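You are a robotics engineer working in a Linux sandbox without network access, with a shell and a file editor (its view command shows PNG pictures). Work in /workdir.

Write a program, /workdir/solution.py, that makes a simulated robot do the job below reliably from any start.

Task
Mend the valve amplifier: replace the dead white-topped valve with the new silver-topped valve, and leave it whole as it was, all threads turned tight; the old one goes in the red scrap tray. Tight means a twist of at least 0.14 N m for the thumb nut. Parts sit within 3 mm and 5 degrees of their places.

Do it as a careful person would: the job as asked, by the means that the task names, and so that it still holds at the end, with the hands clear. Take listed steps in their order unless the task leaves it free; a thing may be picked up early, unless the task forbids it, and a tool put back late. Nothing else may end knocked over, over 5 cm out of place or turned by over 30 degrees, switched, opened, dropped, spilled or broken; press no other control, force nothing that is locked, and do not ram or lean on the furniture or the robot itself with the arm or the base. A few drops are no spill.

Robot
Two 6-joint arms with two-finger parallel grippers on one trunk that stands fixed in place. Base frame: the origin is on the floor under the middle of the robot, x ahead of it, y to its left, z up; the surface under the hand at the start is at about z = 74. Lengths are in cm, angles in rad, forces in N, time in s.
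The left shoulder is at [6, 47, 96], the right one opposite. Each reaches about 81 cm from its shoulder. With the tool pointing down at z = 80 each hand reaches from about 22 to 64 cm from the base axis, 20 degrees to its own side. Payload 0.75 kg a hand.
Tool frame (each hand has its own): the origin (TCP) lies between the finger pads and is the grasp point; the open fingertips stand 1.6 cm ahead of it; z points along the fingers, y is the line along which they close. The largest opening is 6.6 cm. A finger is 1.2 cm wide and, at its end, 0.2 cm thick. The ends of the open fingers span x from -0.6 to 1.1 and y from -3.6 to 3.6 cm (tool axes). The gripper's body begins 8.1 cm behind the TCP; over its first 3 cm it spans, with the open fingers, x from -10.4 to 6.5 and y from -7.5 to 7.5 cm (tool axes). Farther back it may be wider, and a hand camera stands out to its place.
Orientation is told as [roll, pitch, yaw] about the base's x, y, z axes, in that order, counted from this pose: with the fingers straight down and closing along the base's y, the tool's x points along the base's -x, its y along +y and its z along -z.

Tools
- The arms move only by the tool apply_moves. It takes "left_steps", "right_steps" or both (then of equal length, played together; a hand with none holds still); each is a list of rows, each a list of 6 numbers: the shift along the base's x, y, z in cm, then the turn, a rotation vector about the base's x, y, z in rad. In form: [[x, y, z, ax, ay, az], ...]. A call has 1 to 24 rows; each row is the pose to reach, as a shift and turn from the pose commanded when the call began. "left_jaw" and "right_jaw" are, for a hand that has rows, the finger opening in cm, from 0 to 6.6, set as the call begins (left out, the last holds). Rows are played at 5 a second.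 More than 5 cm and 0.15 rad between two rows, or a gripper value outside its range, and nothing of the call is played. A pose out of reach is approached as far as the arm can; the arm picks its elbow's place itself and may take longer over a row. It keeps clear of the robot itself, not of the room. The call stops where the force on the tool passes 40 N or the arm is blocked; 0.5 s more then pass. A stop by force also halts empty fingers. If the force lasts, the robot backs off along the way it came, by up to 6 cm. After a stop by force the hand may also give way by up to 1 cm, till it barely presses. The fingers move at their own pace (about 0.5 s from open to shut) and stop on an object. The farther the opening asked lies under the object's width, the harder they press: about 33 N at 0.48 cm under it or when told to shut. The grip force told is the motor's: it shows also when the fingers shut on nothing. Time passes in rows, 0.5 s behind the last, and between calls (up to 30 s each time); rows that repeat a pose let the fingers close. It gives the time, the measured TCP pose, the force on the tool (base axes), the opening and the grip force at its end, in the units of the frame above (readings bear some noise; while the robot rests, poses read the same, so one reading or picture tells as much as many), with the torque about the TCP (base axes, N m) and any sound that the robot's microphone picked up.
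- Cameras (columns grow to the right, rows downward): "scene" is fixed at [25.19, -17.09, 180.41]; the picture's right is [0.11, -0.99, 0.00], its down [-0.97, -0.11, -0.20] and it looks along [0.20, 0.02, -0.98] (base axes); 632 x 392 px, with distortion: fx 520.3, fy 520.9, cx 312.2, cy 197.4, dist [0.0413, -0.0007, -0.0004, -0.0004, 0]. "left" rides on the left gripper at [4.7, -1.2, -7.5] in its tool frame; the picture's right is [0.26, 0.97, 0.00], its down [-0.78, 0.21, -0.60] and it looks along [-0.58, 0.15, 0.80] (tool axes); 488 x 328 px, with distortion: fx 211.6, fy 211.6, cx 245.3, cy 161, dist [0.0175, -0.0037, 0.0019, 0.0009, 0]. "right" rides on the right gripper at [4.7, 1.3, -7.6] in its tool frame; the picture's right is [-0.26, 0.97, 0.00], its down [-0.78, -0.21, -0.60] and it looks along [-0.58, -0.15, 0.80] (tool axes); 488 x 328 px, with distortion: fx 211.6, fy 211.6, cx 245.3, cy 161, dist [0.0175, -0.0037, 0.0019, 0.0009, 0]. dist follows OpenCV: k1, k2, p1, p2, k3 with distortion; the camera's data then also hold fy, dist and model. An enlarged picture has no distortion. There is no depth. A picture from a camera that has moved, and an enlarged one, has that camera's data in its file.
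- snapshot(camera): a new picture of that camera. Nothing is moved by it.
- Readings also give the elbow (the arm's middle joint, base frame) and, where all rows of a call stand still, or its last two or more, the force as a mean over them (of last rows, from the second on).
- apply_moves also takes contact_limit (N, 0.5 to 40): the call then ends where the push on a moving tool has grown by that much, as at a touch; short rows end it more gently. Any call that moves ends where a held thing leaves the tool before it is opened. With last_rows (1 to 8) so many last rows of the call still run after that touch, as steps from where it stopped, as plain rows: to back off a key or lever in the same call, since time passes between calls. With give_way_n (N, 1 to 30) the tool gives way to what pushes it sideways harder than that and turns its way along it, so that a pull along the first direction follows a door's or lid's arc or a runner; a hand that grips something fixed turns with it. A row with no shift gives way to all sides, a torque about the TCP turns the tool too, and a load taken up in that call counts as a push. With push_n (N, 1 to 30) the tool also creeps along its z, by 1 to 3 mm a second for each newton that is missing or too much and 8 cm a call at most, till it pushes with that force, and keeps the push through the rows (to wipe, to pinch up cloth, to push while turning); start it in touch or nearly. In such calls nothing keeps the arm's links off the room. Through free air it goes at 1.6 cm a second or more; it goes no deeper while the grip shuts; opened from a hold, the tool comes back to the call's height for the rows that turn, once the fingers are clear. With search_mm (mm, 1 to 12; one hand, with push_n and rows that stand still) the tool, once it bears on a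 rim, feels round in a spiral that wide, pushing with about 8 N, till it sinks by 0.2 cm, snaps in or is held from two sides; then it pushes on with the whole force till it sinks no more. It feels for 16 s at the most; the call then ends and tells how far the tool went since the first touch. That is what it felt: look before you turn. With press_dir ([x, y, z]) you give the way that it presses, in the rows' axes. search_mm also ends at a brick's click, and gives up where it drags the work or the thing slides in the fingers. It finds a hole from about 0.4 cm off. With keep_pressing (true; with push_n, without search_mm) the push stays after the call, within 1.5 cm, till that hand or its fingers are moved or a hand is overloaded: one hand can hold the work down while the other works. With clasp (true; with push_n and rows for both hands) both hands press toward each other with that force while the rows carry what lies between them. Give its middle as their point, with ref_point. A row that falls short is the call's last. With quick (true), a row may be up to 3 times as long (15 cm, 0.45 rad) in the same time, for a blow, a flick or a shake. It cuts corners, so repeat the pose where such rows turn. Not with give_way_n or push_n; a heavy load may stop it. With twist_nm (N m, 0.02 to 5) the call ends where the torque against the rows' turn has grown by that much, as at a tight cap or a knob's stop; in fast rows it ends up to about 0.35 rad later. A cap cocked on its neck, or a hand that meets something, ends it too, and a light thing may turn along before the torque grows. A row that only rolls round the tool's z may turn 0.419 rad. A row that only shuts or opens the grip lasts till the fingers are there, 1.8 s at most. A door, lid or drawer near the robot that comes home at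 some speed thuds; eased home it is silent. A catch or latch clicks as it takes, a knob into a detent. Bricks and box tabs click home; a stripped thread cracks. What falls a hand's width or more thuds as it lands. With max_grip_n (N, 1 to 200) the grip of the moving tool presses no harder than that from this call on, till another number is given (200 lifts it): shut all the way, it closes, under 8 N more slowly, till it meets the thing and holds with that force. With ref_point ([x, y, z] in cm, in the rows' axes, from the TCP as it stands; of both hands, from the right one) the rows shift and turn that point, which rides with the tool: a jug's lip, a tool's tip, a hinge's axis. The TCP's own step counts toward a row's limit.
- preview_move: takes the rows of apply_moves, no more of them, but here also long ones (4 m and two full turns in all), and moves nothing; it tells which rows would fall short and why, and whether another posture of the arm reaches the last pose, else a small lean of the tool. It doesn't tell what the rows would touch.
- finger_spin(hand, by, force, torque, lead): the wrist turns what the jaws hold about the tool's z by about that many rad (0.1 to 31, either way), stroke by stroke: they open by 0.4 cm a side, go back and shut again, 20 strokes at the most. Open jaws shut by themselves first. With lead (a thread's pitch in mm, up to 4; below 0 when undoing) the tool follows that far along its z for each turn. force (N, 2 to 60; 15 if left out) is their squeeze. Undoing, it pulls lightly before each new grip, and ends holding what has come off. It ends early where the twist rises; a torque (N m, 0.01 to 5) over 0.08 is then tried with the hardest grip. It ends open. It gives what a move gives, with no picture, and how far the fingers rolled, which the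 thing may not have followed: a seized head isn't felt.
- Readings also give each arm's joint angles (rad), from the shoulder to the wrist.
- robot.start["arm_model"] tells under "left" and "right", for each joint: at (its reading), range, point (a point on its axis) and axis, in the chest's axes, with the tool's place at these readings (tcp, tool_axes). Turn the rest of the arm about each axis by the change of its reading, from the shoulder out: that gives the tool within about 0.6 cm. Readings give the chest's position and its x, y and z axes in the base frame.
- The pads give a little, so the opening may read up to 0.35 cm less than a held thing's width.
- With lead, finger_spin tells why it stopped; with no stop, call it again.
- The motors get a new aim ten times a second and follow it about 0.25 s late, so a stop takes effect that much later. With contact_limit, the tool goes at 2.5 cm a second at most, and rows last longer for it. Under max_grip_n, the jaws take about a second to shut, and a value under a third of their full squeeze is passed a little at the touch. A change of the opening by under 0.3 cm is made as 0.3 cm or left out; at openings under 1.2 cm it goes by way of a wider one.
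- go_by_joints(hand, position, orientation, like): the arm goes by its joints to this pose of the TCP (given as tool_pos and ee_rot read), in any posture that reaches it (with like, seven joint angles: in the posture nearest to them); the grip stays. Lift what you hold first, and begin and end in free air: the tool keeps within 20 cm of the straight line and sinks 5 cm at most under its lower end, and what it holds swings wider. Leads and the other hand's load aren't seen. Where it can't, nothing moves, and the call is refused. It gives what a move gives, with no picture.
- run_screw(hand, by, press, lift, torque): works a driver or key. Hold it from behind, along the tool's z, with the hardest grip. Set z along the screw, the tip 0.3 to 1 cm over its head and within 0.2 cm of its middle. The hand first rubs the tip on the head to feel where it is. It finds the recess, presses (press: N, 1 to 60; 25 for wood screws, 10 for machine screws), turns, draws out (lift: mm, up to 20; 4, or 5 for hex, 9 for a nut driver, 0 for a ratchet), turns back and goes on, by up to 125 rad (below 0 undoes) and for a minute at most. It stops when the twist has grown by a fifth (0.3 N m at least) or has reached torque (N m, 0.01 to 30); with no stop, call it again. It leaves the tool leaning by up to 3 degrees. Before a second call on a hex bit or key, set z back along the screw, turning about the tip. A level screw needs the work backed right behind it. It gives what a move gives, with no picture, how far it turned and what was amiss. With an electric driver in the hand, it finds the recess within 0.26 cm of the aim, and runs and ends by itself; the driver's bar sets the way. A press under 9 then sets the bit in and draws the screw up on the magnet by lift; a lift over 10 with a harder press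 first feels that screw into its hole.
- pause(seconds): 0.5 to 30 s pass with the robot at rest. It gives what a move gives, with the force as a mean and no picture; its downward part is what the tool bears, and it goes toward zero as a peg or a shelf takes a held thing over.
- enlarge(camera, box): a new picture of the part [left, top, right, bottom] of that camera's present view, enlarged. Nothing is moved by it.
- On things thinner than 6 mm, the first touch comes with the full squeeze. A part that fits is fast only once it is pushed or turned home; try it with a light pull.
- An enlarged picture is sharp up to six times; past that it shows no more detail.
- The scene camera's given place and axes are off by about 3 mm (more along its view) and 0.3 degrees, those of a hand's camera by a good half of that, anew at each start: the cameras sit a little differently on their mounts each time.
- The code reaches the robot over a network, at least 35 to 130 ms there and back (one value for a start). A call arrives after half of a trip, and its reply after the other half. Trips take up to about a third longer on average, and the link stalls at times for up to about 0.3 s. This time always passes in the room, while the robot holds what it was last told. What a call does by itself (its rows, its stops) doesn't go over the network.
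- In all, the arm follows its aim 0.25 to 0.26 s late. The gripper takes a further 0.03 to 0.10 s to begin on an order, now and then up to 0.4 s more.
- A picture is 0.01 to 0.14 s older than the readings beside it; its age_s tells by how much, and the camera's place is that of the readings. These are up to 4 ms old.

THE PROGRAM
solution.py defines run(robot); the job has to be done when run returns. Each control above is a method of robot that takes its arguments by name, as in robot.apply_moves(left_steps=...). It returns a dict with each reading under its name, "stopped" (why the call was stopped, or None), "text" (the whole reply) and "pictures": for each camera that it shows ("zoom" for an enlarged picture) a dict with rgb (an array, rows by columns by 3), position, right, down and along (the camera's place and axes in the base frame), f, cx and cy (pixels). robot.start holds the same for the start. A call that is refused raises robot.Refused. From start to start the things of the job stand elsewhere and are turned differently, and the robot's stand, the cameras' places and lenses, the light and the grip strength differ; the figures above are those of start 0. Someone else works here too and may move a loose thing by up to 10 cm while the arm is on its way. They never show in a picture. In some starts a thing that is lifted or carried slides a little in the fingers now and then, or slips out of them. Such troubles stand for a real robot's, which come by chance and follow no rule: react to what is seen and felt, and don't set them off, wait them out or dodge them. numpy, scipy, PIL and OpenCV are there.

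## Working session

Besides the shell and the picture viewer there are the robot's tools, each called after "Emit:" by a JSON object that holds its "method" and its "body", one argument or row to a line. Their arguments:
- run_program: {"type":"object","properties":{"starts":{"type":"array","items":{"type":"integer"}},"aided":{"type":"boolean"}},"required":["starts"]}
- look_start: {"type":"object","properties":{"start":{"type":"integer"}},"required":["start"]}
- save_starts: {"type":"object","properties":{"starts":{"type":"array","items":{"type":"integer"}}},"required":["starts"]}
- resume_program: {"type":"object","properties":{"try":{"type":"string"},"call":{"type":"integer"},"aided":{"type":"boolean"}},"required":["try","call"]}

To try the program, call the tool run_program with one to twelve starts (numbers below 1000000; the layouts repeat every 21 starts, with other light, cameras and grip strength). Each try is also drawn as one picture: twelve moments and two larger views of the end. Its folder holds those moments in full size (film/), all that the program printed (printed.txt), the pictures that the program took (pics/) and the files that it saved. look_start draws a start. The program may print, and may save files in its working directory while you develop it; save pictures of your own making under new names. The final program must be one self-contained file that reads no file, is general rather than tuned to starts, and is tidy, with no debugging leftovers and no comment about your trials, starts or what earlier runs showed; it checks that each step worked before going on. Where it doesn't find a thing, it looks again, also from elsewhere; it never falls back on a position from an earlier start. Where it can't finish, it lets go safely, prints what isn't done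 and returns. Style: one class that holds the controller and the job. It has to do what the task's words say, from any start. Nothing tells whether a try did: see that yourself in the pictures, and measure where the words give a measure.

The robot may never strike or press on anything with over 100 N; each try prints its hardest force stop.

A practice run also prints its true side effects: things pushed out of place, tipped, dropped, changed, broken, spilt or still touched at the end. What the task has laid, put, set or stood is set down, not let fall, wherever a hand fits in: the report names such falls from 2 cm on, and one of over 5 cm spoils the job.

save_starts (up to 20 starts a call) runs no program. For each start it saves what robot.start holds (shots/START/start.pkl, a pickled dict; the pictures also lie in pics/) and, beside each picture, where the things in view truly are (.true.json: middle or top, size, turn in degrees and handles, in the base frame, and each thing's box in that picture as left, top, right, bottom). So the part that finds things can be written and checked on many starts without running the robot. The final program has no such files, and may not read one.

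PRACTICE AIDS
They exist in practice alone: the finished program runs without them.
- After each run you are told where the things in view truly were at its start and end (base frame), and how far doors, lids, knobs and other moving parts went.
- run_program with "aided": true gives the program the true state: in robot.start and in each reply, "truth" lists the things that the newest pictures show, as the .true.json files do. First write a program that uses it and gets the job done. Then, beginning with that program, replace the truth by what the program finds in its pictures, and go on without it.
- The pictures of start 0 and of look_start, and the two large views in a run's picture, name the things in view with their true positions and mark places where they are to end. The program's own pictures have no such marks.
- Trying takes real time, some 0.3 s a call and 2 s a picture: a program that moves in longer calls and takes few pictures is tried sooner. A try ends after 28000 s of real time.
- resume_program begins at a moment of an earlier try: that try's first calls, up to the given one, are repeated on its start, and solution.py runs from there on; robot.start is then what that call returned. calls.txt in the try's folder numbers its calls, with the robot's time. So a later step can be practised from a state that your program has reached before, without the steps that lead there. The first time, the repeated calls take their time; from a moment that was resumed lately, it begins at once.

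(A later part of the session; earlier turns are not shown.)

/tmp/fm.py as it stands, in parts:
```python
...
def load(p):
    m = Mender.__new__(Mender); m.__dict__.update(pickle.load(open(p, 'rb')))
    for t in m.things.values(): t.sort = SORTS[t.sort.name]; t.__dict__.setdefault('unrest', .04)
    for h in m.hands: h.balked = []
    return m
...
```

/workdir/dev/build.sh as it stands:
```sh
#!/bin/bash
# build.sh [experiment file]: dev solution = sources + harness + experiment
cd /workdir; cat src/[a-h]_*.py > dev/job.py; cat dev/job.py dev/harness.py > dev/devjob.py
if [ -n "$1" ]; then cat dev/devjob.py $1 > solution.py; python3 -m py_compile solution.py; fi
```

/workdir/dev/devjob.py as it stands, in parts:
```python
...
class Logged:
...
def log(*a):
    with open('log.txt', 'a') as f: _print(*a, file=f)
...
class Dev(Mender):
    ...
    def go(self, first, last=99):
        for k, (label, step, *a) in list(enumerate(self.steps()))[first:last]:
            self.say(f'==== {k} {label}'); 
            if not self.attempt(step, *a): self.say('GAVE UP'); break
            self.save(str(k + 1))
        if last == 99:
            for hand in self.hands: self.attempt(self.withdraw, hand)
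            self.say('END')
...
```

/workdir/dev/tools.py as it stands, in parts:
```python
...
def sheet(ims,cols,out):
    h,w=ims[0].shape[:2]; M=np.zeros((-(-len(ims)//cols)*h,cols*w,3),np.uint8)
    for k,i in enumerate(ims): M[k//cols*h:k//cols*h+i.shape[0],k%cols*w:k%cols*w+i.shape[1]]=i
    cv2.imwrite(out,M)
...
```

Emit:
{"method": "run_program", "body": {
  "starts": [270,271,272,273,274,275,276,277,278,279,280,281]
}}

```text
start 270: the program ran to its end; ended at 974 s after 732 calls; force stops 0; side effects: none; picture: runs/136_start270/film.png
truly, at the start (base frame, cm): valve cage middle [45.7, -15.0, 82.6], turned -90.0 degrees; silver-topped valve middle [45.7, -12.6, 81.1], turned -90.0 degrees; silver-topped valve middle [30.9, -18.3, 75.5], turned 175.0 degrees; thumb nut middle [45.7, -7.2, 88.2], turned -90.0 degrees; thumb nut middle [45.7, -22.8, 88.2], turned -90.0 degrees; dead white-topped valve middle [45.7, -17.4, 81.1], turned -90.0 degrees; amp scrap top [46.0, 8.2, 74.4], turned -90.0 degrees; amplifier chassis middle [47.9, -15.0, 81.3], turned -90.0 degrees; red scrap tray middle [46.0, 8.2, 75.4], turned -90.0 degrees
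truly, at the end (base frame, cm): valve cage middle [45.7, -15.1, 82.6], turned -90.0 degrees; silver-topped valve middle [45.6, -12.6, 81.1], turned -90.0 degrees; silver-topped valve middle [45.6, -17.4, 81.1], turned 44.0 degrees; thumb nut middle [45.6, -7.2, 88.2], turned 0.0 degrees; thumb nut middle [45.6, -22.8, 88.2], turned -2.0 degrees; dead white-topped valve middle [46.0, 8.4, 75.9], turned -179.0 degrees; amp scrap top [46.5, 8.1, 74.4], turned -91.0 degrees; pickup cover middle [51.5, 41.5, 74.9], turned -90.0 degrees; cream coil middle [47.5, 54.0, 74.6], turned -86.0 degrees; black coil middle [54.0, 54.0, 74.6], turned -93.0 degrees; amplifier chassis middle [47.9, -15.0, 81.3], turned -90.0 degrees
The amplifier is mended.

start 271: the program ran to its end; ended at 1089 s after 817 calls; force stops 0; side effects: none; picture: runs/136_start271/film.png
truly, at the start (base frame, cm): valve cage middle [50.7, -15.0, 82.6], turned -90.0 degrees; silver-topped valve middle [50.7, -12.6, 81.1], turned -90.0 degrees; silver-topped valve middle [35.5, -33.9, 75.5], turned 104.0 degrees; thumb nut middle [50.7, -7.2, 88.2], turned -90.0 degrees; thumb nut middle [50.7, -22.8, 88.2], turned -90.0 degrees; dead white-topped valve middle [50.7, -17.4, 81.1], turned -90.0 degrees; amp scrap top [51.0, 8.2, 74.4], turned -90.0 degrees; amplifier chassis middle [53.0, -15.0, 81.3], turned -90.0 degrees; red scrap tray middle [51.0, 8.2, 75.4], turned -90.0 degrees
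truly, at the end (base frame, cm): valve cage middle [50.4, -15.1, 82.6], turned -90.0 degrees; silver-topped valve middle [50.5, -17.5, 81.1], turned -47.0 degrees; thumb nut middle [50.5, -7.3, 88.2], turned 165.0 degrees; thumb nut middle [50.5, -22.9, 88.2], turned -1.0 degrees; dead white-topped valve middle [51.1, 6.4, 75.9], turned -177.0 degrees; amp scrap top [51.0, 8.2, 74.4], turned -90.0 degrees; pickup cover middle [56.5, 41.5, 74.9], turned -90.0 degrees
The amplifier is mended.

start 272: the program ran to its end; ended at 1174 s after 872 calls; force stops 0; side effects: none; picture: runs/136_start272/film.png
truly, at the start (base frame, cm): valve cage middle [45.7, -5.0, 82.6], turned -90.0 degrees; silver-topped valve middle [45.7, -2.6, 81.1], turned -90.0 degrees; silver-topped valve middle [35.2, 2.1, 75.5], turned -29.0 degrees; thumb nut middle [45.7, 2.8, 88.2], turned -90.0 degrees; thumb nut middle [45.7, -12.8, 88.2], turned -90.0 degrees; dead white-topped valve middle [45.7, -7.4, 81.1], turned -90.0 degrees; amp scrap top [46.0, 18.2, 74.4], turned -90.0 degrees; red scrap tray middle [46.0, 18.2, 75.4], turned -90.0 degrees; amplifier chassis middle [47.9, -5.0, 81.3], turned -90.0 degrees
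truly, at the end (base frame, cm): valve cage middle [45.7, -4.9, 82.6], turned -90.0 degrees; silver-topped valve middle [45.7, -2.6, 81.1], turned -90.0 degrees; silver-topped valve middle [45.7, -7.4, 81.1], turned -47.0 degrees; thumb nut middle [45.7, 2.8, 88.2], turned 117.0 degrees; thumb nut middle [45.7, -12.8, 88.2], turned -50.0 degrees; dead white-topped valve middle [45.6, 18.3, 75.9], turned -178.0 degrees; amp scrap top [46.0, 18.2, 74.4], turned -90.0 degrees; pickup cover middle [51.5, 51.5, 74.9], turned -90.0 degrees; red scrap tray middle [46.0, 18.2, 75.4], turned -90.0 degrees; cream coil middle [47.5, 64.0, 74.6], turned -86.0 degrees
The amplifier is mended.

start 273: the program ran to its end; ended at 1121 s after 848 calls; force stops 0; side effects: none; picture: runs/136_start273/film.png
truly, at the start (base frame, cm): valve cage middle [45.7, -15.0, 82.6], turned -90.0 degrees; silver-topped valve middle [45.7, -12.6, 81.1], turned -90.0 degrees; silver-topped valve middle [46.0, -29.9, 75.5], turned 88.0 degrees; thumb nut middle [45.7, -7.2, 88.2], turned -90.0 degrees; thumb nut middle [45.7, -22.8, 88.2], turned -90.0 degrees; dead white-topped valve middle [45.7, -17.4, 81.1], turned -90.0 degrees; amp scrap top [46.0, 8.2, 74.4], turned -90.0 degrees; amplifier chassis middle [48.0, -15.0, 81.3], turned -90.0 degrees; red scrap tray middle [46.0, 8.2, 75.4], turned -90.0 degrees; amplifier leaflet middle [77.7, -27.2, 87.3], turned -90.0 degrees
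truly, at the end (base frame, cm): valve cage middle [45.6, -15.1, 82.6], turned -90.0 degrees; silver-topped valve middle [45.6, -17.4, 81.1], turned -136.0 degrees; thumb nut middle [45.6, -7.2, 88.2], turned 3.0 degrees; thumb nut middle [45.6, -22.8, 88.2], turned -46.0 degrees; dead white-topped valve middle [46.1, 8.7, 75.9], turned -179.0 degrees; amp scrap top [46.0, 8.2, 74.4], turned -90.0 degrees; pickup cover middle [51.5, 41.5, 74.9], turned -90.0 degrees; cream coil middle [47.5, 54.0, 74.6], turned -86.0 degrees; black coil middle [54.0, 54.0, 74.6], turned -93.0 degrees; amplifier chassis middle [47.9, -15.0, 81.3], turned -90.0 degrees
Trouble: the right hand does not get to its place.
The amplifier is mended.

start 274: the program ran to its end; ended at 1113 s after 824 calls; force stops 0; side effects: none; picture: runs/136_start274/film.png
truly, at the start (base frame, cm): valve cage middle [45.7, -10.0, 82.6], turned -90.0 degrees; silver-topped valve middle [45.7, -7.6, 81.1], turned -90.0 degrees; silver-topped valve middle [33.6, -22.6, 75.5], turned -119.0 degrees; thumb nut middle [45.7, -2.2, 88.2], turned -90.0 degrees; thumb nut middle [45.7, -17.8, 88.2], turned -90.0 degrees; dead white-topped valve middle [45.7, -12.4, 81.1], turned -90.0 degrees; amp scrap top [46.0, 13.2, 74.4], turned -90.0 degrees; red scrap tray middle [46.0, 13.2, 75.4], turned -90.0 degrees; amplifier chassis middle [47.9, -10.0, 81.3], turned -90.0 degrees
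truly, at the end (base frame, cm): valve cage middle [45.6, -10.0, 82.6], turned -90.0 degrees; silver-topped valve middle [45.6, -7.6, 81.1], turned -90.0 degrees; silver-topped valve middle [45.6, -12.4, 81.1], turned -89.0 degrees; thumb nut middle [45.6, -2.2, 88.2], turned 26.0 degrees; thumb nut middle [45.6, -17.8, 88.2], turned -7.0 degrees; dead white-topped valve middle [45.9, 12.8, 75.9], turned -179.0 degrees; amp scrap top [46.0, 13.2, 74.4], turned -90.0 degrees; pickup cover middle [51.5, 46.5, 74.9], turned -90.0 degrees; cream coil middle [47.5, 59.0, 74.6], turned -86.0 degrees; black coil middle [54.0, 59.0, 74.6], turned -93.0 degrees; red scrap tray middle [46.0, 13.2, 75.4], turned -90.0 degrees
Trouble: the new valve is not where it was.
The amplifier is mended.

start 275: the program ran to its end; ended at 1043 s after 787 calls; force stops 0; side effects: none; picture: runs/136_start275/film.png
truly, at the start (base frame, cm): valve cage middle [45.7, -5.0, 82.6], turned -90.0 degrees; silver-topped valve middle [45.7, -2.6, 81.1], turned -90.0 degrees; silver-topped valve middle [35.0, -31.5, 75.5], turned 102.0 degrees; thumb nut middle [45.7, 2.8, 88.2], turned -90.0 degrees; thumb nut middle [45.7, -12.8, 88.2], turned -90.0 degrees; dead white-topped valve middle [45.7, -7.4, 81.1], turned -90.0 degrees; amp scrap top [46.0, 18.2, 74.4], turned -90.0 degrees; red scrap tray middle [46.0, 18.2, 75.4], turned -90.0 degrees; amplifier chassis middle [47.9, -5.0, 81.3], turned -90.0 degrees
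truly, at the end (base frame, cm): valve cage middle [45.6, -5.0, 82.6], turned -90.0 degrees; silver-topped valve middle [45.6, -2.6, 81.1], turned -90.0 degrees; thumb nut middle [45.6, 2.8, 88.2], turned 18.0 degrees; thumb nut middle [45.7, -12.8, 88.2], turned -45.0 degrees; dead white-topped valve middle [45.7, 18.1, 75.9], turned -178.0 degrees; amp scrap top [46.2, 18.1, 74.4], turned -90.0 degrees; pickup cover middle [51.5, 51.5, 74.9], turned -90.0 degrees; red scrap tray middle [46.2, 18.1, 75.4], turned -90.0 degrees; cream coil middle [47.5, 64.0, 74.6], turned -86.0 degrees
The amplifier is mended.

start 276: the program ran to its end; ended at 1078 s after 778 calls; force stops 0; side effects: none; picture: runs/136_start276/film.png
truly, at the start (base frame, cm): valve cage middle [45.7, -5.0, 82.6], turned -90.0 degrees; silver-topped valve middle [45.7, -2.6, 81.1], turned -90.0 degrees; silver-topped valve middle [37.1, -30.9, 75.5], turned -127.0 degrees; thumb nut middle [45.7, 2.8, 88.2], turned -90.0 degrees; thumb nut middle [45.7, -12.8, 88.2], turned -90.0 degrees; dead white-topped valve middle [45.7, -7.4, 81.1], turned -90.0 degrees; amp scrap top [46.0, 18.2, 74.4], turned -90.0 degrees; amplifier chassis middle [47.9, -5.0, 81.3], turned -90.0 degrees; red scrap tray middle [46.0, 18.2, 75.4], turned -90.0 degrees
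truly, at the end (base frame, cm): valve cage middle [45.6, -5.1, 82.6], turned -90.0 degrees; thumb nut middle [45.7, 2.8, 88.2], turned -6.0 degrees; thumb nut middle [45.7, -12.8, 88.2], turned 0.0 degrees; dead white-topped valve middle [46.4, 18.3, 75.9], turned -179.0 degrees; amp scrap top [46.0, 18.2, 74.4], turned -90.0 degrees; pickup cover middle [51.5, 51.5, 74.9], turned -90.0 degrees; red scrap tray middle [46.0, 18.2, 75.4], turned -90.0 degrees; cream coil middle [47.5, 64.0, 74.6], turned -86.0 degrees
The amplifier is mended.

start 277: the program ran to its end; ended at 1159 s after 852 calls; force stops 0; side effects: none; picture: runs/136_start277/film.png
truly, at the start (base frame, cm): valve cage middle [45.7, -5.0, 82.6], turned -90.0 degrees; silver-topped valve middle [45.7, -2.6, 81.1], turned -90.0 degrees; silver-topped valve middle [54.2, -25.2, 75.5], turned 33.0 degrees; thumb nut middle [45.7, 2.8, 88.2], turned -90.0 degrees; thumb nut middle [45.7, -12.8, 88.2], turned -90.0 degrees; dead white-topped valve middle [45.7, -7.4, 81.1], turned -90.0 degrees; amp scrap top [46.0, 18.2, 74.4], turned -90.0 degrees; red scrap tray middle [46.0, 18.2, 75.4], turned -90.0 degrees; amplifier chassis middle [48.0, -5.0, 81.3], turned -90.0 degrees; pickup cover middle [51.5, 51.5, 74.9], turned -90.0 degrees
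truly, at the end (base frame, cm): valve cage middle [45.5, -5.1, 82.6], turned -90.0 degrees; silver-topped valve middle [45.7, -2.6, 81.1], turned -90.0 degrees; thumb nut middle [45.7, 2.8, 88.2], turned 109.0 degrees; thumb nut middle [45.6, -12.8, 88.2], turned -46.0 degrees; dead white-topped valve middle [44.1, 19.0, 75.9], turned 178.0 degrees; amp scrap top [46.0, 18.2, 74.4], turned -90.0 degrees; pickup cover middle [51.5, 51.5, 74.9], turned -90.0 degrees; red scrap tray middle [46.0, 18.2, 75.4], turned -90.0 degrees; cream coil middle [47.5, 64.0, 74.6], turned -86.0 degrees
Trouble: the right valve is not where it was.
Trouble: the retainer is not where it was.
The amplifier is mended.

start 278: the program ran to its end; ended at 1147 s after 888 calls; force stops 0; side effects: none; picture: runs/136_start278/film.png
truly, at the start (base frame, cm): valve cage middle [45.7, -5.0, 82.6], turned -90.0 degrees; silver-topped valve middle [45.7, -2.6, 81.1], turned -90.0 degrees; silver-topped valve middle [58.5, -30.5, 75.5], turned 99.0 degrees; thumb nut middle [45.7, 2.8, 88.2], turned -90.0 degrees; thumb nut middle [45.7, -12.8, 88.2], turned -90.0 degrees; dead white-topped valve middle [45.7, -7.4, 81.1], turned -90.0 degrees; amp scrap top [46.0, 18.2, 74.4], turned -90.0 degrees; amplifier chassis middle [48.0, -5.0, 81.3], turned -90.0 degrees; red scrap tray middle [46.0, 18.2, 75.4], turned -90.0 degrees
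truly, at the end (base frame, cm): valve cage middle [45.5, -4.9, 82.6], turned -90.0 degrees; silver-topped valve middle [45.6, -2.5, 81.1], turned -90.0 degrees; thumb nut middle [45.5, 2.9, 88.2], turned 124.0 degrees; thumb nut middle [45.6, -12.7, 88.2], turned -48.0 degrees; dead white-topped valve middle [43.8, 18.0, 75.9], turned 177.0 degrees; amp scrap top [46.0, 18.2, 74.4], turned -90.0 degrees; pickup cover middle [51.5, 51.5, 74.9], turned -90.0 degrees; red scrap tray middle [46.0, 18.2, 75.4], turned -90.0 degrees; cream coil middle [47.5, 64.0, 74.6], turned -86.0 degrees
Trouble: the right arm was stopped (stopped in row 5 (right hand): the held thing left the tool; the commanded pose is now the measured one).
Trouble: the right arm was stopped (stopped in row 1 (right hand): the held thing left the tool; the commanded pose is now the measured one).
The amplifier is mended.

start 279: the program ran to its end; ended at 1124 s after 855 calls; force stops 0; side effects: none; picture: runs/136_start279/film.png
truly, at the start (base frame, cm): valve cage middle [45.7, -5.0, 82.6], turned -90.0 degrees; silver-topped valve middle [61.4, -30.6, 75.5], turned 145.0 degrees; thumb nut middle [45.7, 2.8, 88.2], turned -90.0 degrees; thumb nut middle [45.7, -12.8, 88.2], turned -90.0 degrees; dead white-topped valve middle [45.7, -7.4, 81.1], turned -90.0 degrees; amp scrap top [46.0, 18.2, 74.4], turned -90.0 degrees; amplifier chassis middle [48.0, -5.0, 81.3], turned -90.0 degrees; red scrap tray middle [46.0, 18.2, 75.4], turned -90.0 degrees
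truly, at the end (base frame, cm): valve cage middle [45.7, -5.1, 82.6], turned -90.0 degrees; thumb nut middle [45.7, 2.8, 88.2], turned 65.0 degrees; thumb nut middle [45.7, -12.8, 88.2], turned -45.0 degrees; dead white-topped valve middle [45.8, 18.1, 75.9], turned -178.0 degrees; amp scrap top [46.0, 18.2, 74.4], turned -90.0 degrees; pickup cover middle [51.5, 51.5, 74.9], turned -90.0 degrees; red scrap tray middle [46.0, 18.2, 75.4], turned -90.0 degrees; cream coil middle [47.5, 64.0, 74.6], turned -86.0 degrees
Trouble: the right arm was stopped (stopped in row 21 (right hand): the held thing left the tool; the commanded pose is now the measured one).
The amplifier is mended.

start 280: the program ran to its end; ended at 1099 s after 857 calls; force stops 1, the hardest at 40 N; side effects: none; picture: runs/136_start280/film.png
truly, at the start (base frame, cm): valve cage middle [45.7, -10.0, 82.6], turned -90.0 degrees; silver-topped valve middle [54.4, -34.1, 75.5], turned -67.0 degrees; thumb nut middle [45.7, -2.2, 88.2], turned -90.0 degrees; thumb nut middle [45.7, -17.8, 88.2], turned -90.0 degrees; dead white-topped valve middle [45.7, -12.4, 81.1], turned -90.0 degrees; amp scrap top [46.0, 13.2, 74.4], turned -90.0 degrees; red scrap tray middle [46.0, 13.2, 75.4], turned -90.0 degrees; amplifier chassis middle [48.0, -10.0, 81.3], turned -90.0 degrees
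truly, at the end (base frame, cm): valve cage middle [45.5, -10.1, 82.6], turned -90.0 degrees; thumb nut middle [45.4, -2.3, 88.2], turned 30.0 degrees; thumb nut middle [45.6, -17.9, 88.2], turned -9.0 degrees; dead white-topped valve middle [45.5, 13.3, 75.9], turned -178.0 degrees; amp scrap top [46.0, 13.2, 74.4], turned -90.0 degrees; pickup cover middle [51.5, 46.5, 74.9], turned -90.0 degrees; cream coil middle [47.5, 59.0, 74.6], turned -86.0 degrees; red scrap tray middle [46.0, 13.2, 75.4], turned -90.0 degrees; black coil middle [54.0, 59.0, 74.6], turned -93.0 degrees
Trouble: the right arm was stopped (stopped in row 2 (right hand): the force on the tool passed its limit at 40 N (the readings are from after the stop); the commanded pose is now the measured one).
Trouble: the right hand does not get to its place.
The amplifier is mended.

start 281: the program ran to its end; ended at 1082 s after 799 calls; force stops 0; side effects: none; picture: runs/136_start281/film.png
truly, at the start (base frame, cm): valve cage middle [45.7, -10.0, 82.6], turned -90.0 degrees; silver-topped valve middle [45.7, -7.6, 81.1], turned -90.0 degrees; silver-topped valve middle [57.9, -35.2, 75.5], turned 28.0 degrees; thumb nut middle [45.7, -2.2, 88.2], turned -90.0 degrees; thumb nut middle [45.7, -17.8, 88.2], turned -90.0 degrees; dead white-topped valve middle [45.7, -12.4, 81.1], turned -90.0 degrees; amp scrap top [46.0, 13.2, 74.4], turned -90.0 degrees; red scrap tray middle [46.0, 13.2, 75.4], turned -90.0 degrees; amplifier chassis middle [47.9, -10.0, 81.3], turned -90.0 degrees
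truly, at the end (base frame, cm): valve cage middle [45.2, -10.2, 82.6], turned -89.0 degrees; silver-topped valve middle [45.2, -7.8, 81.1], turned -89.0 degrees; thumb nut middle [45.2, -2.4, 88.2], turned 23.0 degrees; thumb nut middle [45.3, -18.0, 88.2], turned -59.0 degrees; dead white-topped valve middle [45.4, 13.5, 75.9], turned -178.0 degrees; amp scrap top [46.0, 13.2, 74.4], turned -90.0 degrees; pickup cover middle [51.5, 46.5, 74.9], turned -90.0 degrees; cream coil middle [47.5, 59.0, 74.6], turned -86.0 degrees; red scrap tray middle [46.0, 13.2, 75.4], turned -90.0 degrees; black coil middle [54.0, 59.0, 74.6], turned -93.0 degrees
Trouble: the new valve is not where it was.
Trouble: the left cap is not where it was.
Trouble: the retainer is not where it was.
Trouble: the retainer is not where it was.
The amplifier is mended.
```

```bash
cd /workdir && cat > /tmp/inner.py <<'EOF'
import sys, glob, json, cv2, numpy as np, os
ims = []
for d in sys.argv[1:]:
    fs = sorted(glob.glob(f'{d}/pics/*_zoom.png'), key=lambda f: int(os.path.basename(f).split('_')[0]))
    best = None
    for i, f in enumerate(fs):
        im = cv2.imread(f).astype(float) + 10
        b, g, r = im[..., 0], im[..., 1], im[..., 2]
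        blue = ((b / g > 1.4) & (b / r > 1.9)).mean(); red = ((r / g > 1.7) & (r / b > 1.7)).mean()
        if blue > .02 and red > .03: best = i
    f = fs[best - 1]
    im = cv2.imread(f); im = cv2.resize(im, (488, 328)); im = (255 * (im / 255.) ** .65).astype(np.uint8)
    im = im[0:290, 70:420].copy()
    cv2.putText(im, d[-3:] + ' ' + os.path.basename(f)[:3], (4, 16), 0, .55, (0, 255, 255), 2); ims.append(im)
cols = 4
cv2.imwrite('/tmp/sheet.png', np.vstack([np.hstack(ims[i:i + cols]) for i in range(0, len(ims), cols)]))
EOF
python3 /tmp/inner.py runs/130_start*; cp /tmp/sheet.png /tmp/in130.png; python3 /tmp/inner.py runs/136_start*; cp /tmp/sheet.png /tmp/in136.png
```

```text
(no output)
```

View /tmp/in130.png

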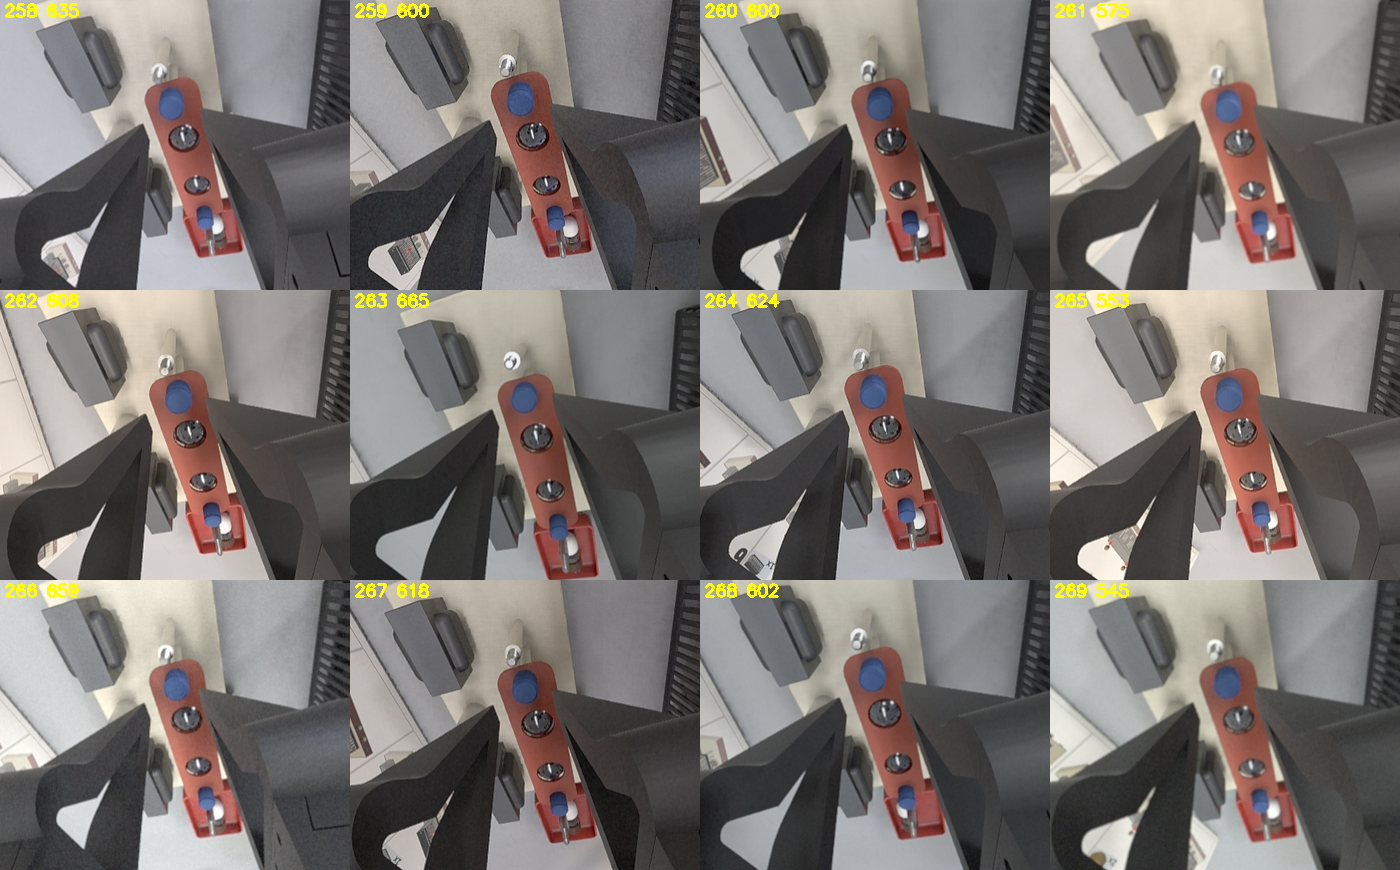

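View /tmp/in136.png

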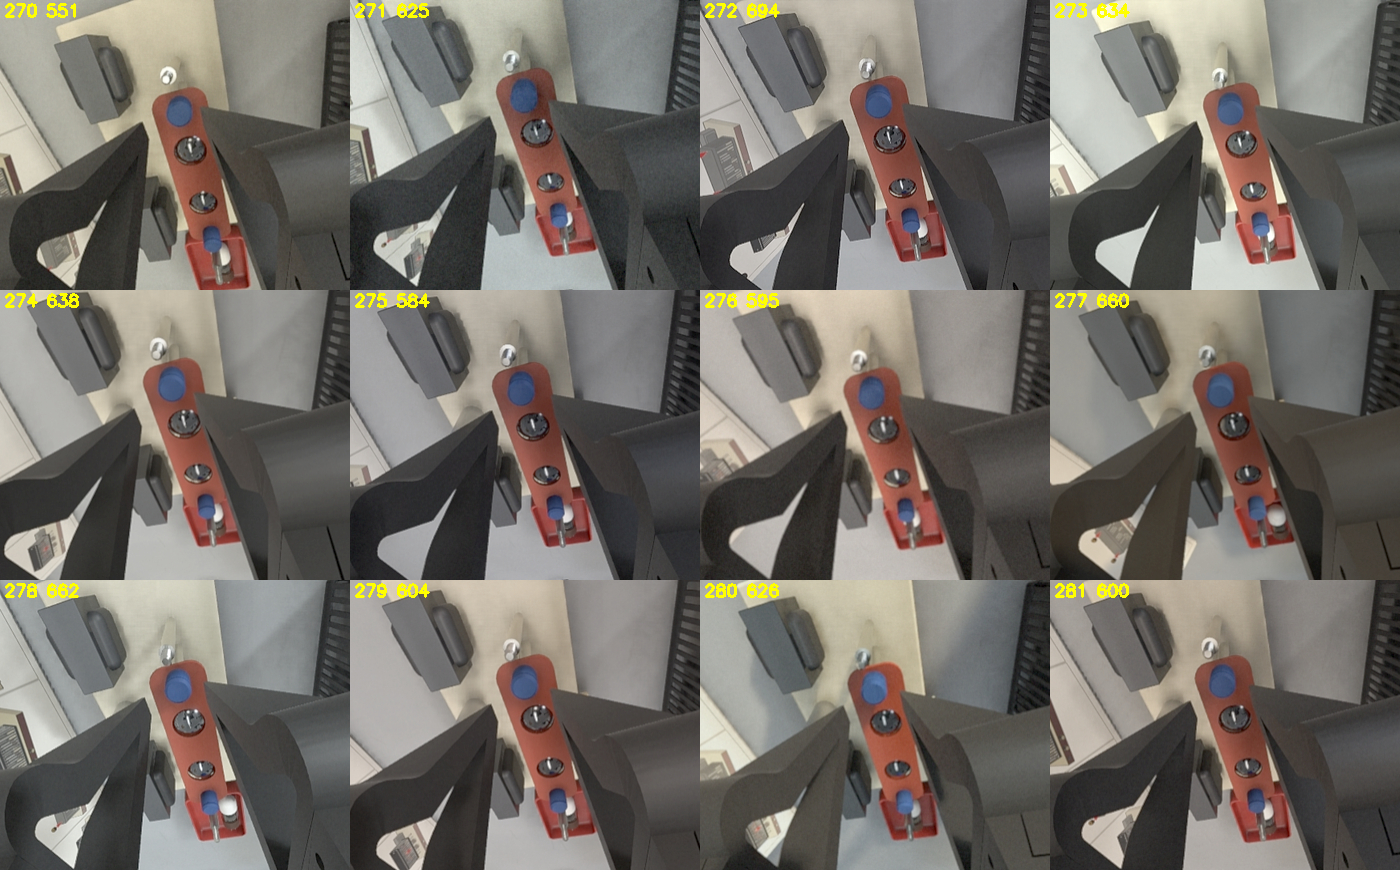

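```bash
cd /workdir && cat > /tmp/inc.py <<'EOF'
import sys, glob, cv2, numpy as np, os
rows = []
for d in sys.argv[1:]:
    fs = sorted(glob.glob(f'{d}/pics/*_zoom.png'), key=lambda f: int(os.path.basename(f).split('_')[0]))
    calls = [l.split() for l in open(f'{d}/calls.txt')]
    k, last = 0, -10
    for c in calls:
        if c[3] == 'enlarge': k += 1
        if c[3] == 'go_by_joints' and int(c[0]) > 10:
            if int(c[0]) - last > 4:
                print(d, c[:2], os.path.basename(fs[k - 1]))
                ims = []
                for f in fs[k - 2:k + 2]:
                    im = cv2.resize(cv2.imread(f), (366, 246)); im = (255 * (im / 255.) ** .65).astype(np.uint8)
                    cv2.putText(im, d[-3:] + ' ' + os.path.basename(f)[:3], (4, 16), 0, .55, (0, 255, 255), 2); ims.append(im)
                rows.append(np.hstack(ims))
            last = int(c[0])
cv2.imwrite('/tmp/sheet.png', np.vstack(rows))
EOF
python3 /tmp/inc.py runs/136_start278 runs/136_start279 runs/136_start280
```

```text
runs/136_start278 ['266', '391.3'] 289_zoom.png
runs/136_start278 ['488', '664.1'] 533_zoom.png
runs/136_start279 ['410', '586.0'] 439_zoom.png
runs/136_start280 ['491', '640.3'] 524_zoom.png
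```

View /tmp/sheet.png

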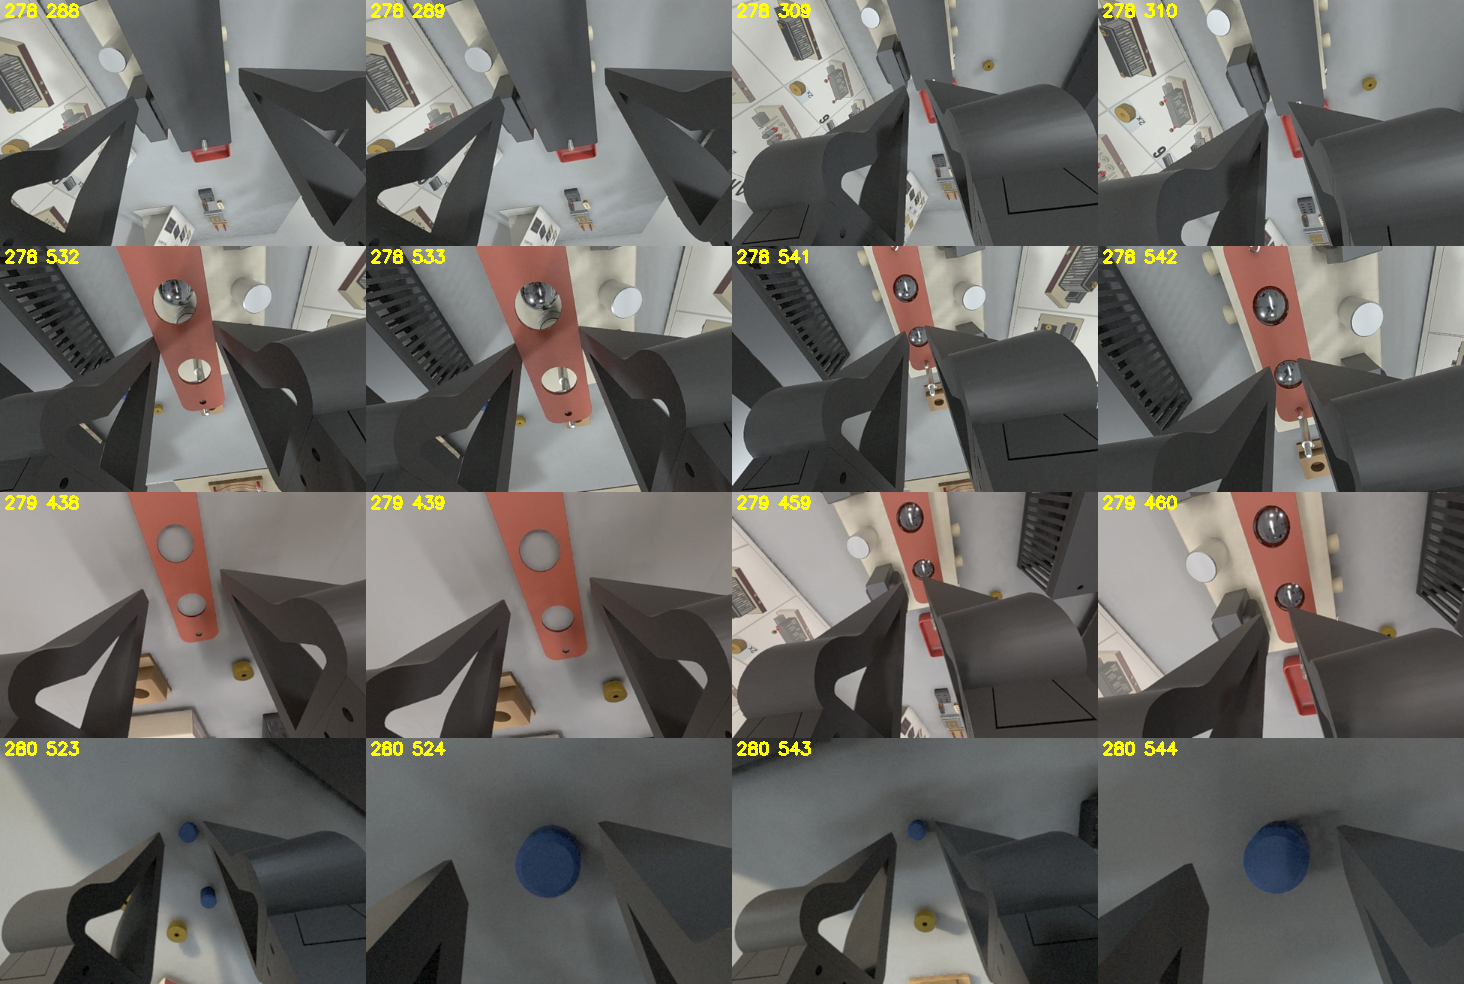

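```bash
cd /workdir && grep -c "passed its limit" runs/0[5-9]*_start*/printed.txt runs/1*_start*/printed.txt | grep -v ":0" | tr '\n' ' '; echo; python3 /tmp/inc.py runs/119_start251; sed -n 484,493p runs/136_start280/calls.txt | tr '\n' ';'
```

```text
runs/052_start165/printed.txt:1 runs/053_start2/printed.txt:1 runs/054_start164/printed.txt:3 runs/054_start171/printed.txt:1 runs/060_start11/printed.txt:9 runs/062_start177/printed.txt:1 runs/067_start194/printed.txt:1 runs/086_start164/printed.txt:8 runs/089_start160/printed.txt:5 runs/095_start160/printed.txt:1 runs/106_start241/printed.txt:2 runs/109_start237/printed.txt:1 runs/110_start237/printed.txt:1 runs/119_start251/printed.txt:1 runs/119_start256/printed.txt:10 runs/122_start256/printed.txt:7 runs/130_start267/printed.txt:1 runs/132_start267/printed.txt:1 runs/136_start280/printed.txt:1 
runs/119_start251 ['48', '71.3'] 050_zoom.png
484 634.7 s apply_moves;485 635.4 s apply_moves;486 636.2 s apply_moves;487 637.0 s apply_moves;488 637.7 s apply_moves;489 638.6 s apply_moves;490 639.5 s apply_moves;491 640.3 s go_by_joints;492 641.5 s apply_moves;493 642.2 s go_by_joints;
```

View /tmp/sheet.png

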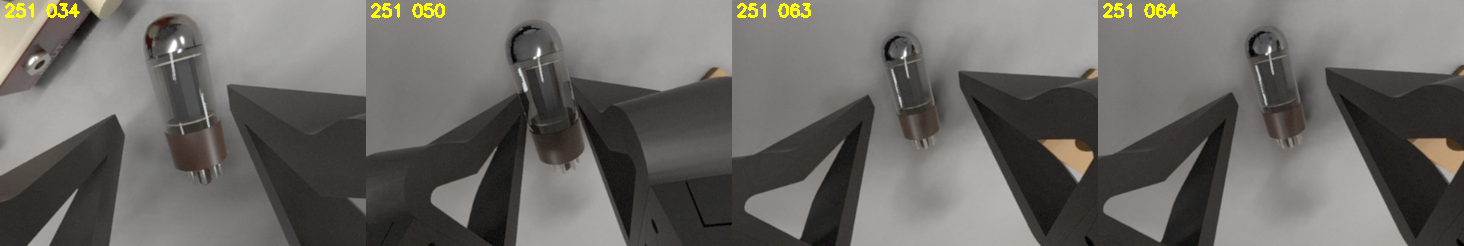

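```bash
cd /workdir && sed -n '/def go/,$p' dev/harness.py | cut -c1-220; cat /tmp/whole.py | head -20
```

```text
    def go(self, first, last=99):
        for k, (label, step, *a) in list(enumerate(self.steps()))[first:last]:
            self.say(f'==== {k} {label}'); 
            if not self.attempt(step, *a): self.say('GAVE UP'); break
            self.save(str(k + 1))
        if last == 99:
            for hand in self.hands: self.attempt(self.withdraw, hand)
            self.say('END')
    def tighten(self, hand, nut, *a):
        n = self.robot.n; self.twists = []; r = super().tighten(hand, nut, *a); self.say('tighten', r, np.array(self.twists), self.width(hand), self.now[hand.name + '_gripper_force']); return r
    def roll(self, hand, *a, **k):
        super().roll(hand, *a, **k); self.twists.append(self.twist(hand))
    twists = []
    def play(self, hand, commands, jaw=None):
        q0, c0 = self.joints(hand), hand.command
        try: super().play(hand, commands, jaw)
        finally: self.robot.note(play=hand.name, q0=q0, c0=c0, q=self.joints(hand), c=hand.command, way=hand.way.copy(), rows=len(commands), jaw=jaw, held=hand.held and hand.held.name, by=[sys._getframe(i).f_code.co_name
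    def seek_seated(self, hand, thing):
        r = super().seek_seated(hand, thing)
        if r: self.say('SEATED', thing.name, thing.T[:3, 3])
        return r
    def stroke(self, hand, angle):
        z = self.where(hand)[2, 3]; r = super().stroke(hand, angle)
        self.say('stroke', f'{self.joints(hand)[5]:.2f}', self.width(hand), self.now[hand.name + '_torque'][2], self.force(hand), f'tips {z - 1.68 - NUT_Z:.2f} -> {self.where(hand)[2, 3] - 1.68 - NUT_Z:.2f}')
        return r
    def save(self, name):
        st = {k: v for k, v in self.__dict__.items() if k not in ('robot', 'last')}; st['now'] = {k: v for k, v in self.now.items() if k != 'pictures'}
        st['base'] = self.robot.n - 1 + self.base; pickle.dump(st, open(f'state_{name}.pkl', 'wb')); self.say('CHECKPOINT', name)
    @classmethod
    def resume(cls, robot, path):
        s = cls.__new__(cls); s.__dict__.update(pickle.load(open(path, 'rb'))); s.robot = robot
        for t in s.things.values(): t.sort = SORTS[t.sort.name]; t.__dict__.setdefault('unrest', .04)
        for h in s.hands: h.__dict__.setdefault('balked', [])
        return s
    def true(self, *words):
        for t in self.robot.truth or []:
            if any(w in t['name'] for w in words): log('     truth', t['name'], np.array(t['centre']) - self.bench()[:3, 3], t.get('yaw'), t.get('tilt'))
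def run(robot):
    Dev(Logged(robot)).go(0, 14)
```

```bash
cd /workdir && cat > /tmp/full.py <<'EOF'
def run(robot):
    Dev(Logged(robot)).go(0)
EOF
bash dev/build.sh /tmp/full.py && echo built
```

```text
built
```

Emit:
{"method": "run_program", "body": {
  "starts": [281,271,280,259],
  "aided": true
}}

```text
start 281: the program ran to its end; ended at 1077 s after 793 calls; force stops 0; side effects: none; picture: runs/137_start281/film.png
truly, at the start (base frame, cm): valve cage middle [45.7, -10.0, 82.6], turned -90.0 degrees; silver-topped valve middle [45.7, -7.6, 81.1], turned -90.0 degrees; silver-topped valve middle [57.9, -35.2, 75.5], turned 28.0 degrees; thumb nut middle [45.7, -2.2, 88.2], turned -90.0 degrees; thumb nut middle [45.7, -17.8, 88.2], turned -90.0 degrees; dead white-topped valve middle [45.7, -12.4, 81.1], turned -90.0 degrees; amp scrap top [46.0, 13.2, 74.4], turned -90.0 degrees; red scrap tray middle [46.0, 13.2, 75.4], turned -90.0 degrees; amplifier chassis middle [47.9, -10.0, 81.3], turned -90.0 degrees
truly, at the end (base frame, cm): valve cage middle [45.1, -10.3, 82.6], turned -88.0 degrees; silver-topped valve middle [45.1, -7.8, 81.1], turned -88.0 degrees; thumb nut middle [44.9, -2.4, 88.2], turned -146.0 degrees; thumb nut middle [45.5, -18.0, 88.2], turned -59.0 degrees; dead white-topped valve middle [45.8, 12.1, 75.9], turned -180.0 degrees; amp scrap top [46.0, 13.2, 74.4], turned -90.0 degrees; pickup cover middle [51.5, 46.5, 74.9], turned -90.0 degrees; cream coil middle [47.5, 59.0, 74.6], turned -86.0 degrees; black coil middle [54.0, 59.0, 74.6], turned -93.0 degrees; red scrap tray middle [46.0, 13.2, 75.4], turned -90.0 degrees
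Trouble: the new valve is not where it was.

start 271: the program ran to its end; ended at 1147 s after 861 calls; force stops 0; side effects: none; picture: runs/137_start271/film.png
truly, at the start (base frame, cm): valve cage middle [50.7, -15.0, 82.6], turned -90.0 degrees; silver-topped valve middle [50.7, -12.6, 81.1], turned -90.0 degrees; silver-topped valve middle [35.5, -33.9, 75.5], turned 104.0 degrees; thumb nut middle [50.7, -7.2, 88.2], turned -90.0 degrees; thumb nut middle [50.7, -22.8, 88.2], turned -90.0 degrees; dead white-topped valve middle [50.7, -17.4, 81.1], turned -90.0 degrees; amp scrap top [51.0, 8.2, 74.4], turned -90.0 degrees; amplifier chassis middle [53.0, -15.0, 81.3], turned -90.0 degrees; red scrap tray middle [51.0, 8.2, 75.4], turned -90.0 degrees
truly, at the end (base frame, cm): valve cage middle [50.5, -15.1, 82.6], turned -90.0 degrees; silver-topped valve middle [50.5, -17.4, 81.1], turned 1.0 degrees; thumb nut middle [50.6, -7.2, 88.2], turned 69.0 degrees; thumb nut middle [50.5, -22.8, 88.2], turned -5.0 degrees; dead white-topped valve middle [50.6, 6.3, 75.9], turned -178.0 degrees; amp scrap top [51.0, 8.0, 74.4], turned -90.0 degrees; pickup cover middle [56.5, 41.5, 74.9], turned -90.0 degrees

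start 280: the program ran to its end; ended at 1092 s after 832 calls; force stops 0; side effects: none; picture: runs/137_start280/film.png
truly, at the start (base frame, cm): valve cage middle [45.7, -10.0, 82.6], turned -90.0 degrees; silver-topped valve middle [54.4, -34.1, 75.5], turned -67.0 degrees; thumb nut middle [45.7, -2.2, 88.2], turned -90.0 degrees; thumb nut middle [45.7, -17.8, 88.2], turned -90.0 degrees; dead white-topped valve middle [45.7, -12.4, 81.1], turned -90.0 degrees; amp scrap top [46.0, 13.2, 74.4], turned -90.0 degrees; red scrap tray middle [46.0, 13.2, 75.4], turned -90.0 degrees; amplifier chassis middle [48.0, -10.0, 81.3], turned -90.0 degrees
truly, at the end (base frame, cm): valve cage middle [45.5, -10.0, 82.6], turned -90.0 degrees; thumb nut middle [45.5, -2.3, 88.2], turned 28.0 degrees; thumb nut middle [45.6, -17.9, 88.2], turned -48.0 degrees; dead white-topped valve middle [46.0, 14.0, 75.9], turned -179.0 degrees; amp scrap top [46.0, 13.2, 74.4], turned -90.0 degrees; pickup cover middle [51.5, 46.5, 74.9], turned -90.0 degrees; cream coil middle [47.5, 59.0, 74.6], turned -86.0 degrees; red scrap tray middle [46.0, 13.2, 75.4], turned -90.0 degrees; black coil middle [54.0, 59.0, 74.6], turned -93.0 degrees

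start 259: the program ran to its end; ended at 1221 s after 889 calls; force stops 0; side effects: none; picture: runs/137_start259/film.png
truly, at the start (base frame, cm): valve cage middle [45.7, -10.0, 82.6], turned -90.0 degrees; silver-topped valve middle [45.7, -7.6, 81.1], turned -90.0 degrees; silver-topped valve middle [54.4, -34.1, 75.5], turned -67.0 degrees; thumb nut middle [45.7, -2.2, 88.2], turned -90.0 degrees; thumb nut middle [45.7, -17.8, 88.2], turned -90.0 degrees; dead white-topped valve middle [45.7, -12.4, 81.1], turned -90.0 degrees; amp scrap top [46.0, 13.2, 74.4], turned -90.0 degrees; amplifier chassis middle [47.9, -10.0, 81.3], turned -90.0 degrees; red scrap tray middle [46.0, 13.2, 75.4], turned -90.0 degrees
truly, at the end (base frame, cm): valve cage middle [45.6, -9.9, 82.6], turned -90.0 degrees; thumb nut middle [45.7, -2.2, 88.2], turned 30.0 degrees; dead white-topped valve middle [45.7, 14.9, 75.9], turned -177.0 degrees; amp scrap top [46.2, 13.2, 74.4], turned -90.0 degrees; pickup cover middle [51.5, 46.5, 74.9], turned -90.0 degrees; cream coil middle [47.5, 59.0, 74.6], turned -86.0 degrees; red scrap tray middle [46.2, 13.2, 75.4], turned -90.0 degrees; black coil middle [54.0, 59.0, 74.6], turned -93.0 degrees
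```

```bash
cd /workdir && cp /tmp/cand_130.py solution.py; cat > /tmp/slide.py <<'EOF'
import sys, pickle, re, numpy as np
for d in sys.argv[1:]:
    marks = [(int(m[1]), m[2]) for m in re.finditer(r'c(\d+)\] ==== (.*)', open(d + '/log.txt').read())]
    f = open(d + '/log.pkl', 'rb'); last = None; lastn = 0; out = []
    while True:
        try: n, name, k, r = pickle.load(f)
        except EOFError: break
        for t in r.get('truth') or []:
            if 'chassis' in t['name'] and name in ('enlarge', 'start'):
                p = np.r_[t['centre'][:2], t['yaw']]
                if last is not None and np.abs(p - last)[:2].max() > .035:
                    out.append(f"  c{lastn}-{n} [{[m for c, m in marks if c <= lastn][-1]}] {(p - last).round(2)}")
                last, lastn = p, n
    print(d); print('\n'.join(out))
EOF
python3 /tmp/slide.py runs/137_start*
```

```text
runs/137_start259

runs/137_start271
  c74-121 [2 undo the right nut] [-0.1  0.   0. ]
  c642-728 [15 tighten the right nut] [-0.1 -0.1 -1. ]
runs/137_start280
  c61-135 [2 undo the right nut] [-0.1  0.   0. ]
runs/137_start281
  c158-215 [3 undo the left nut] [-0.2 -0.1  1. ]
```

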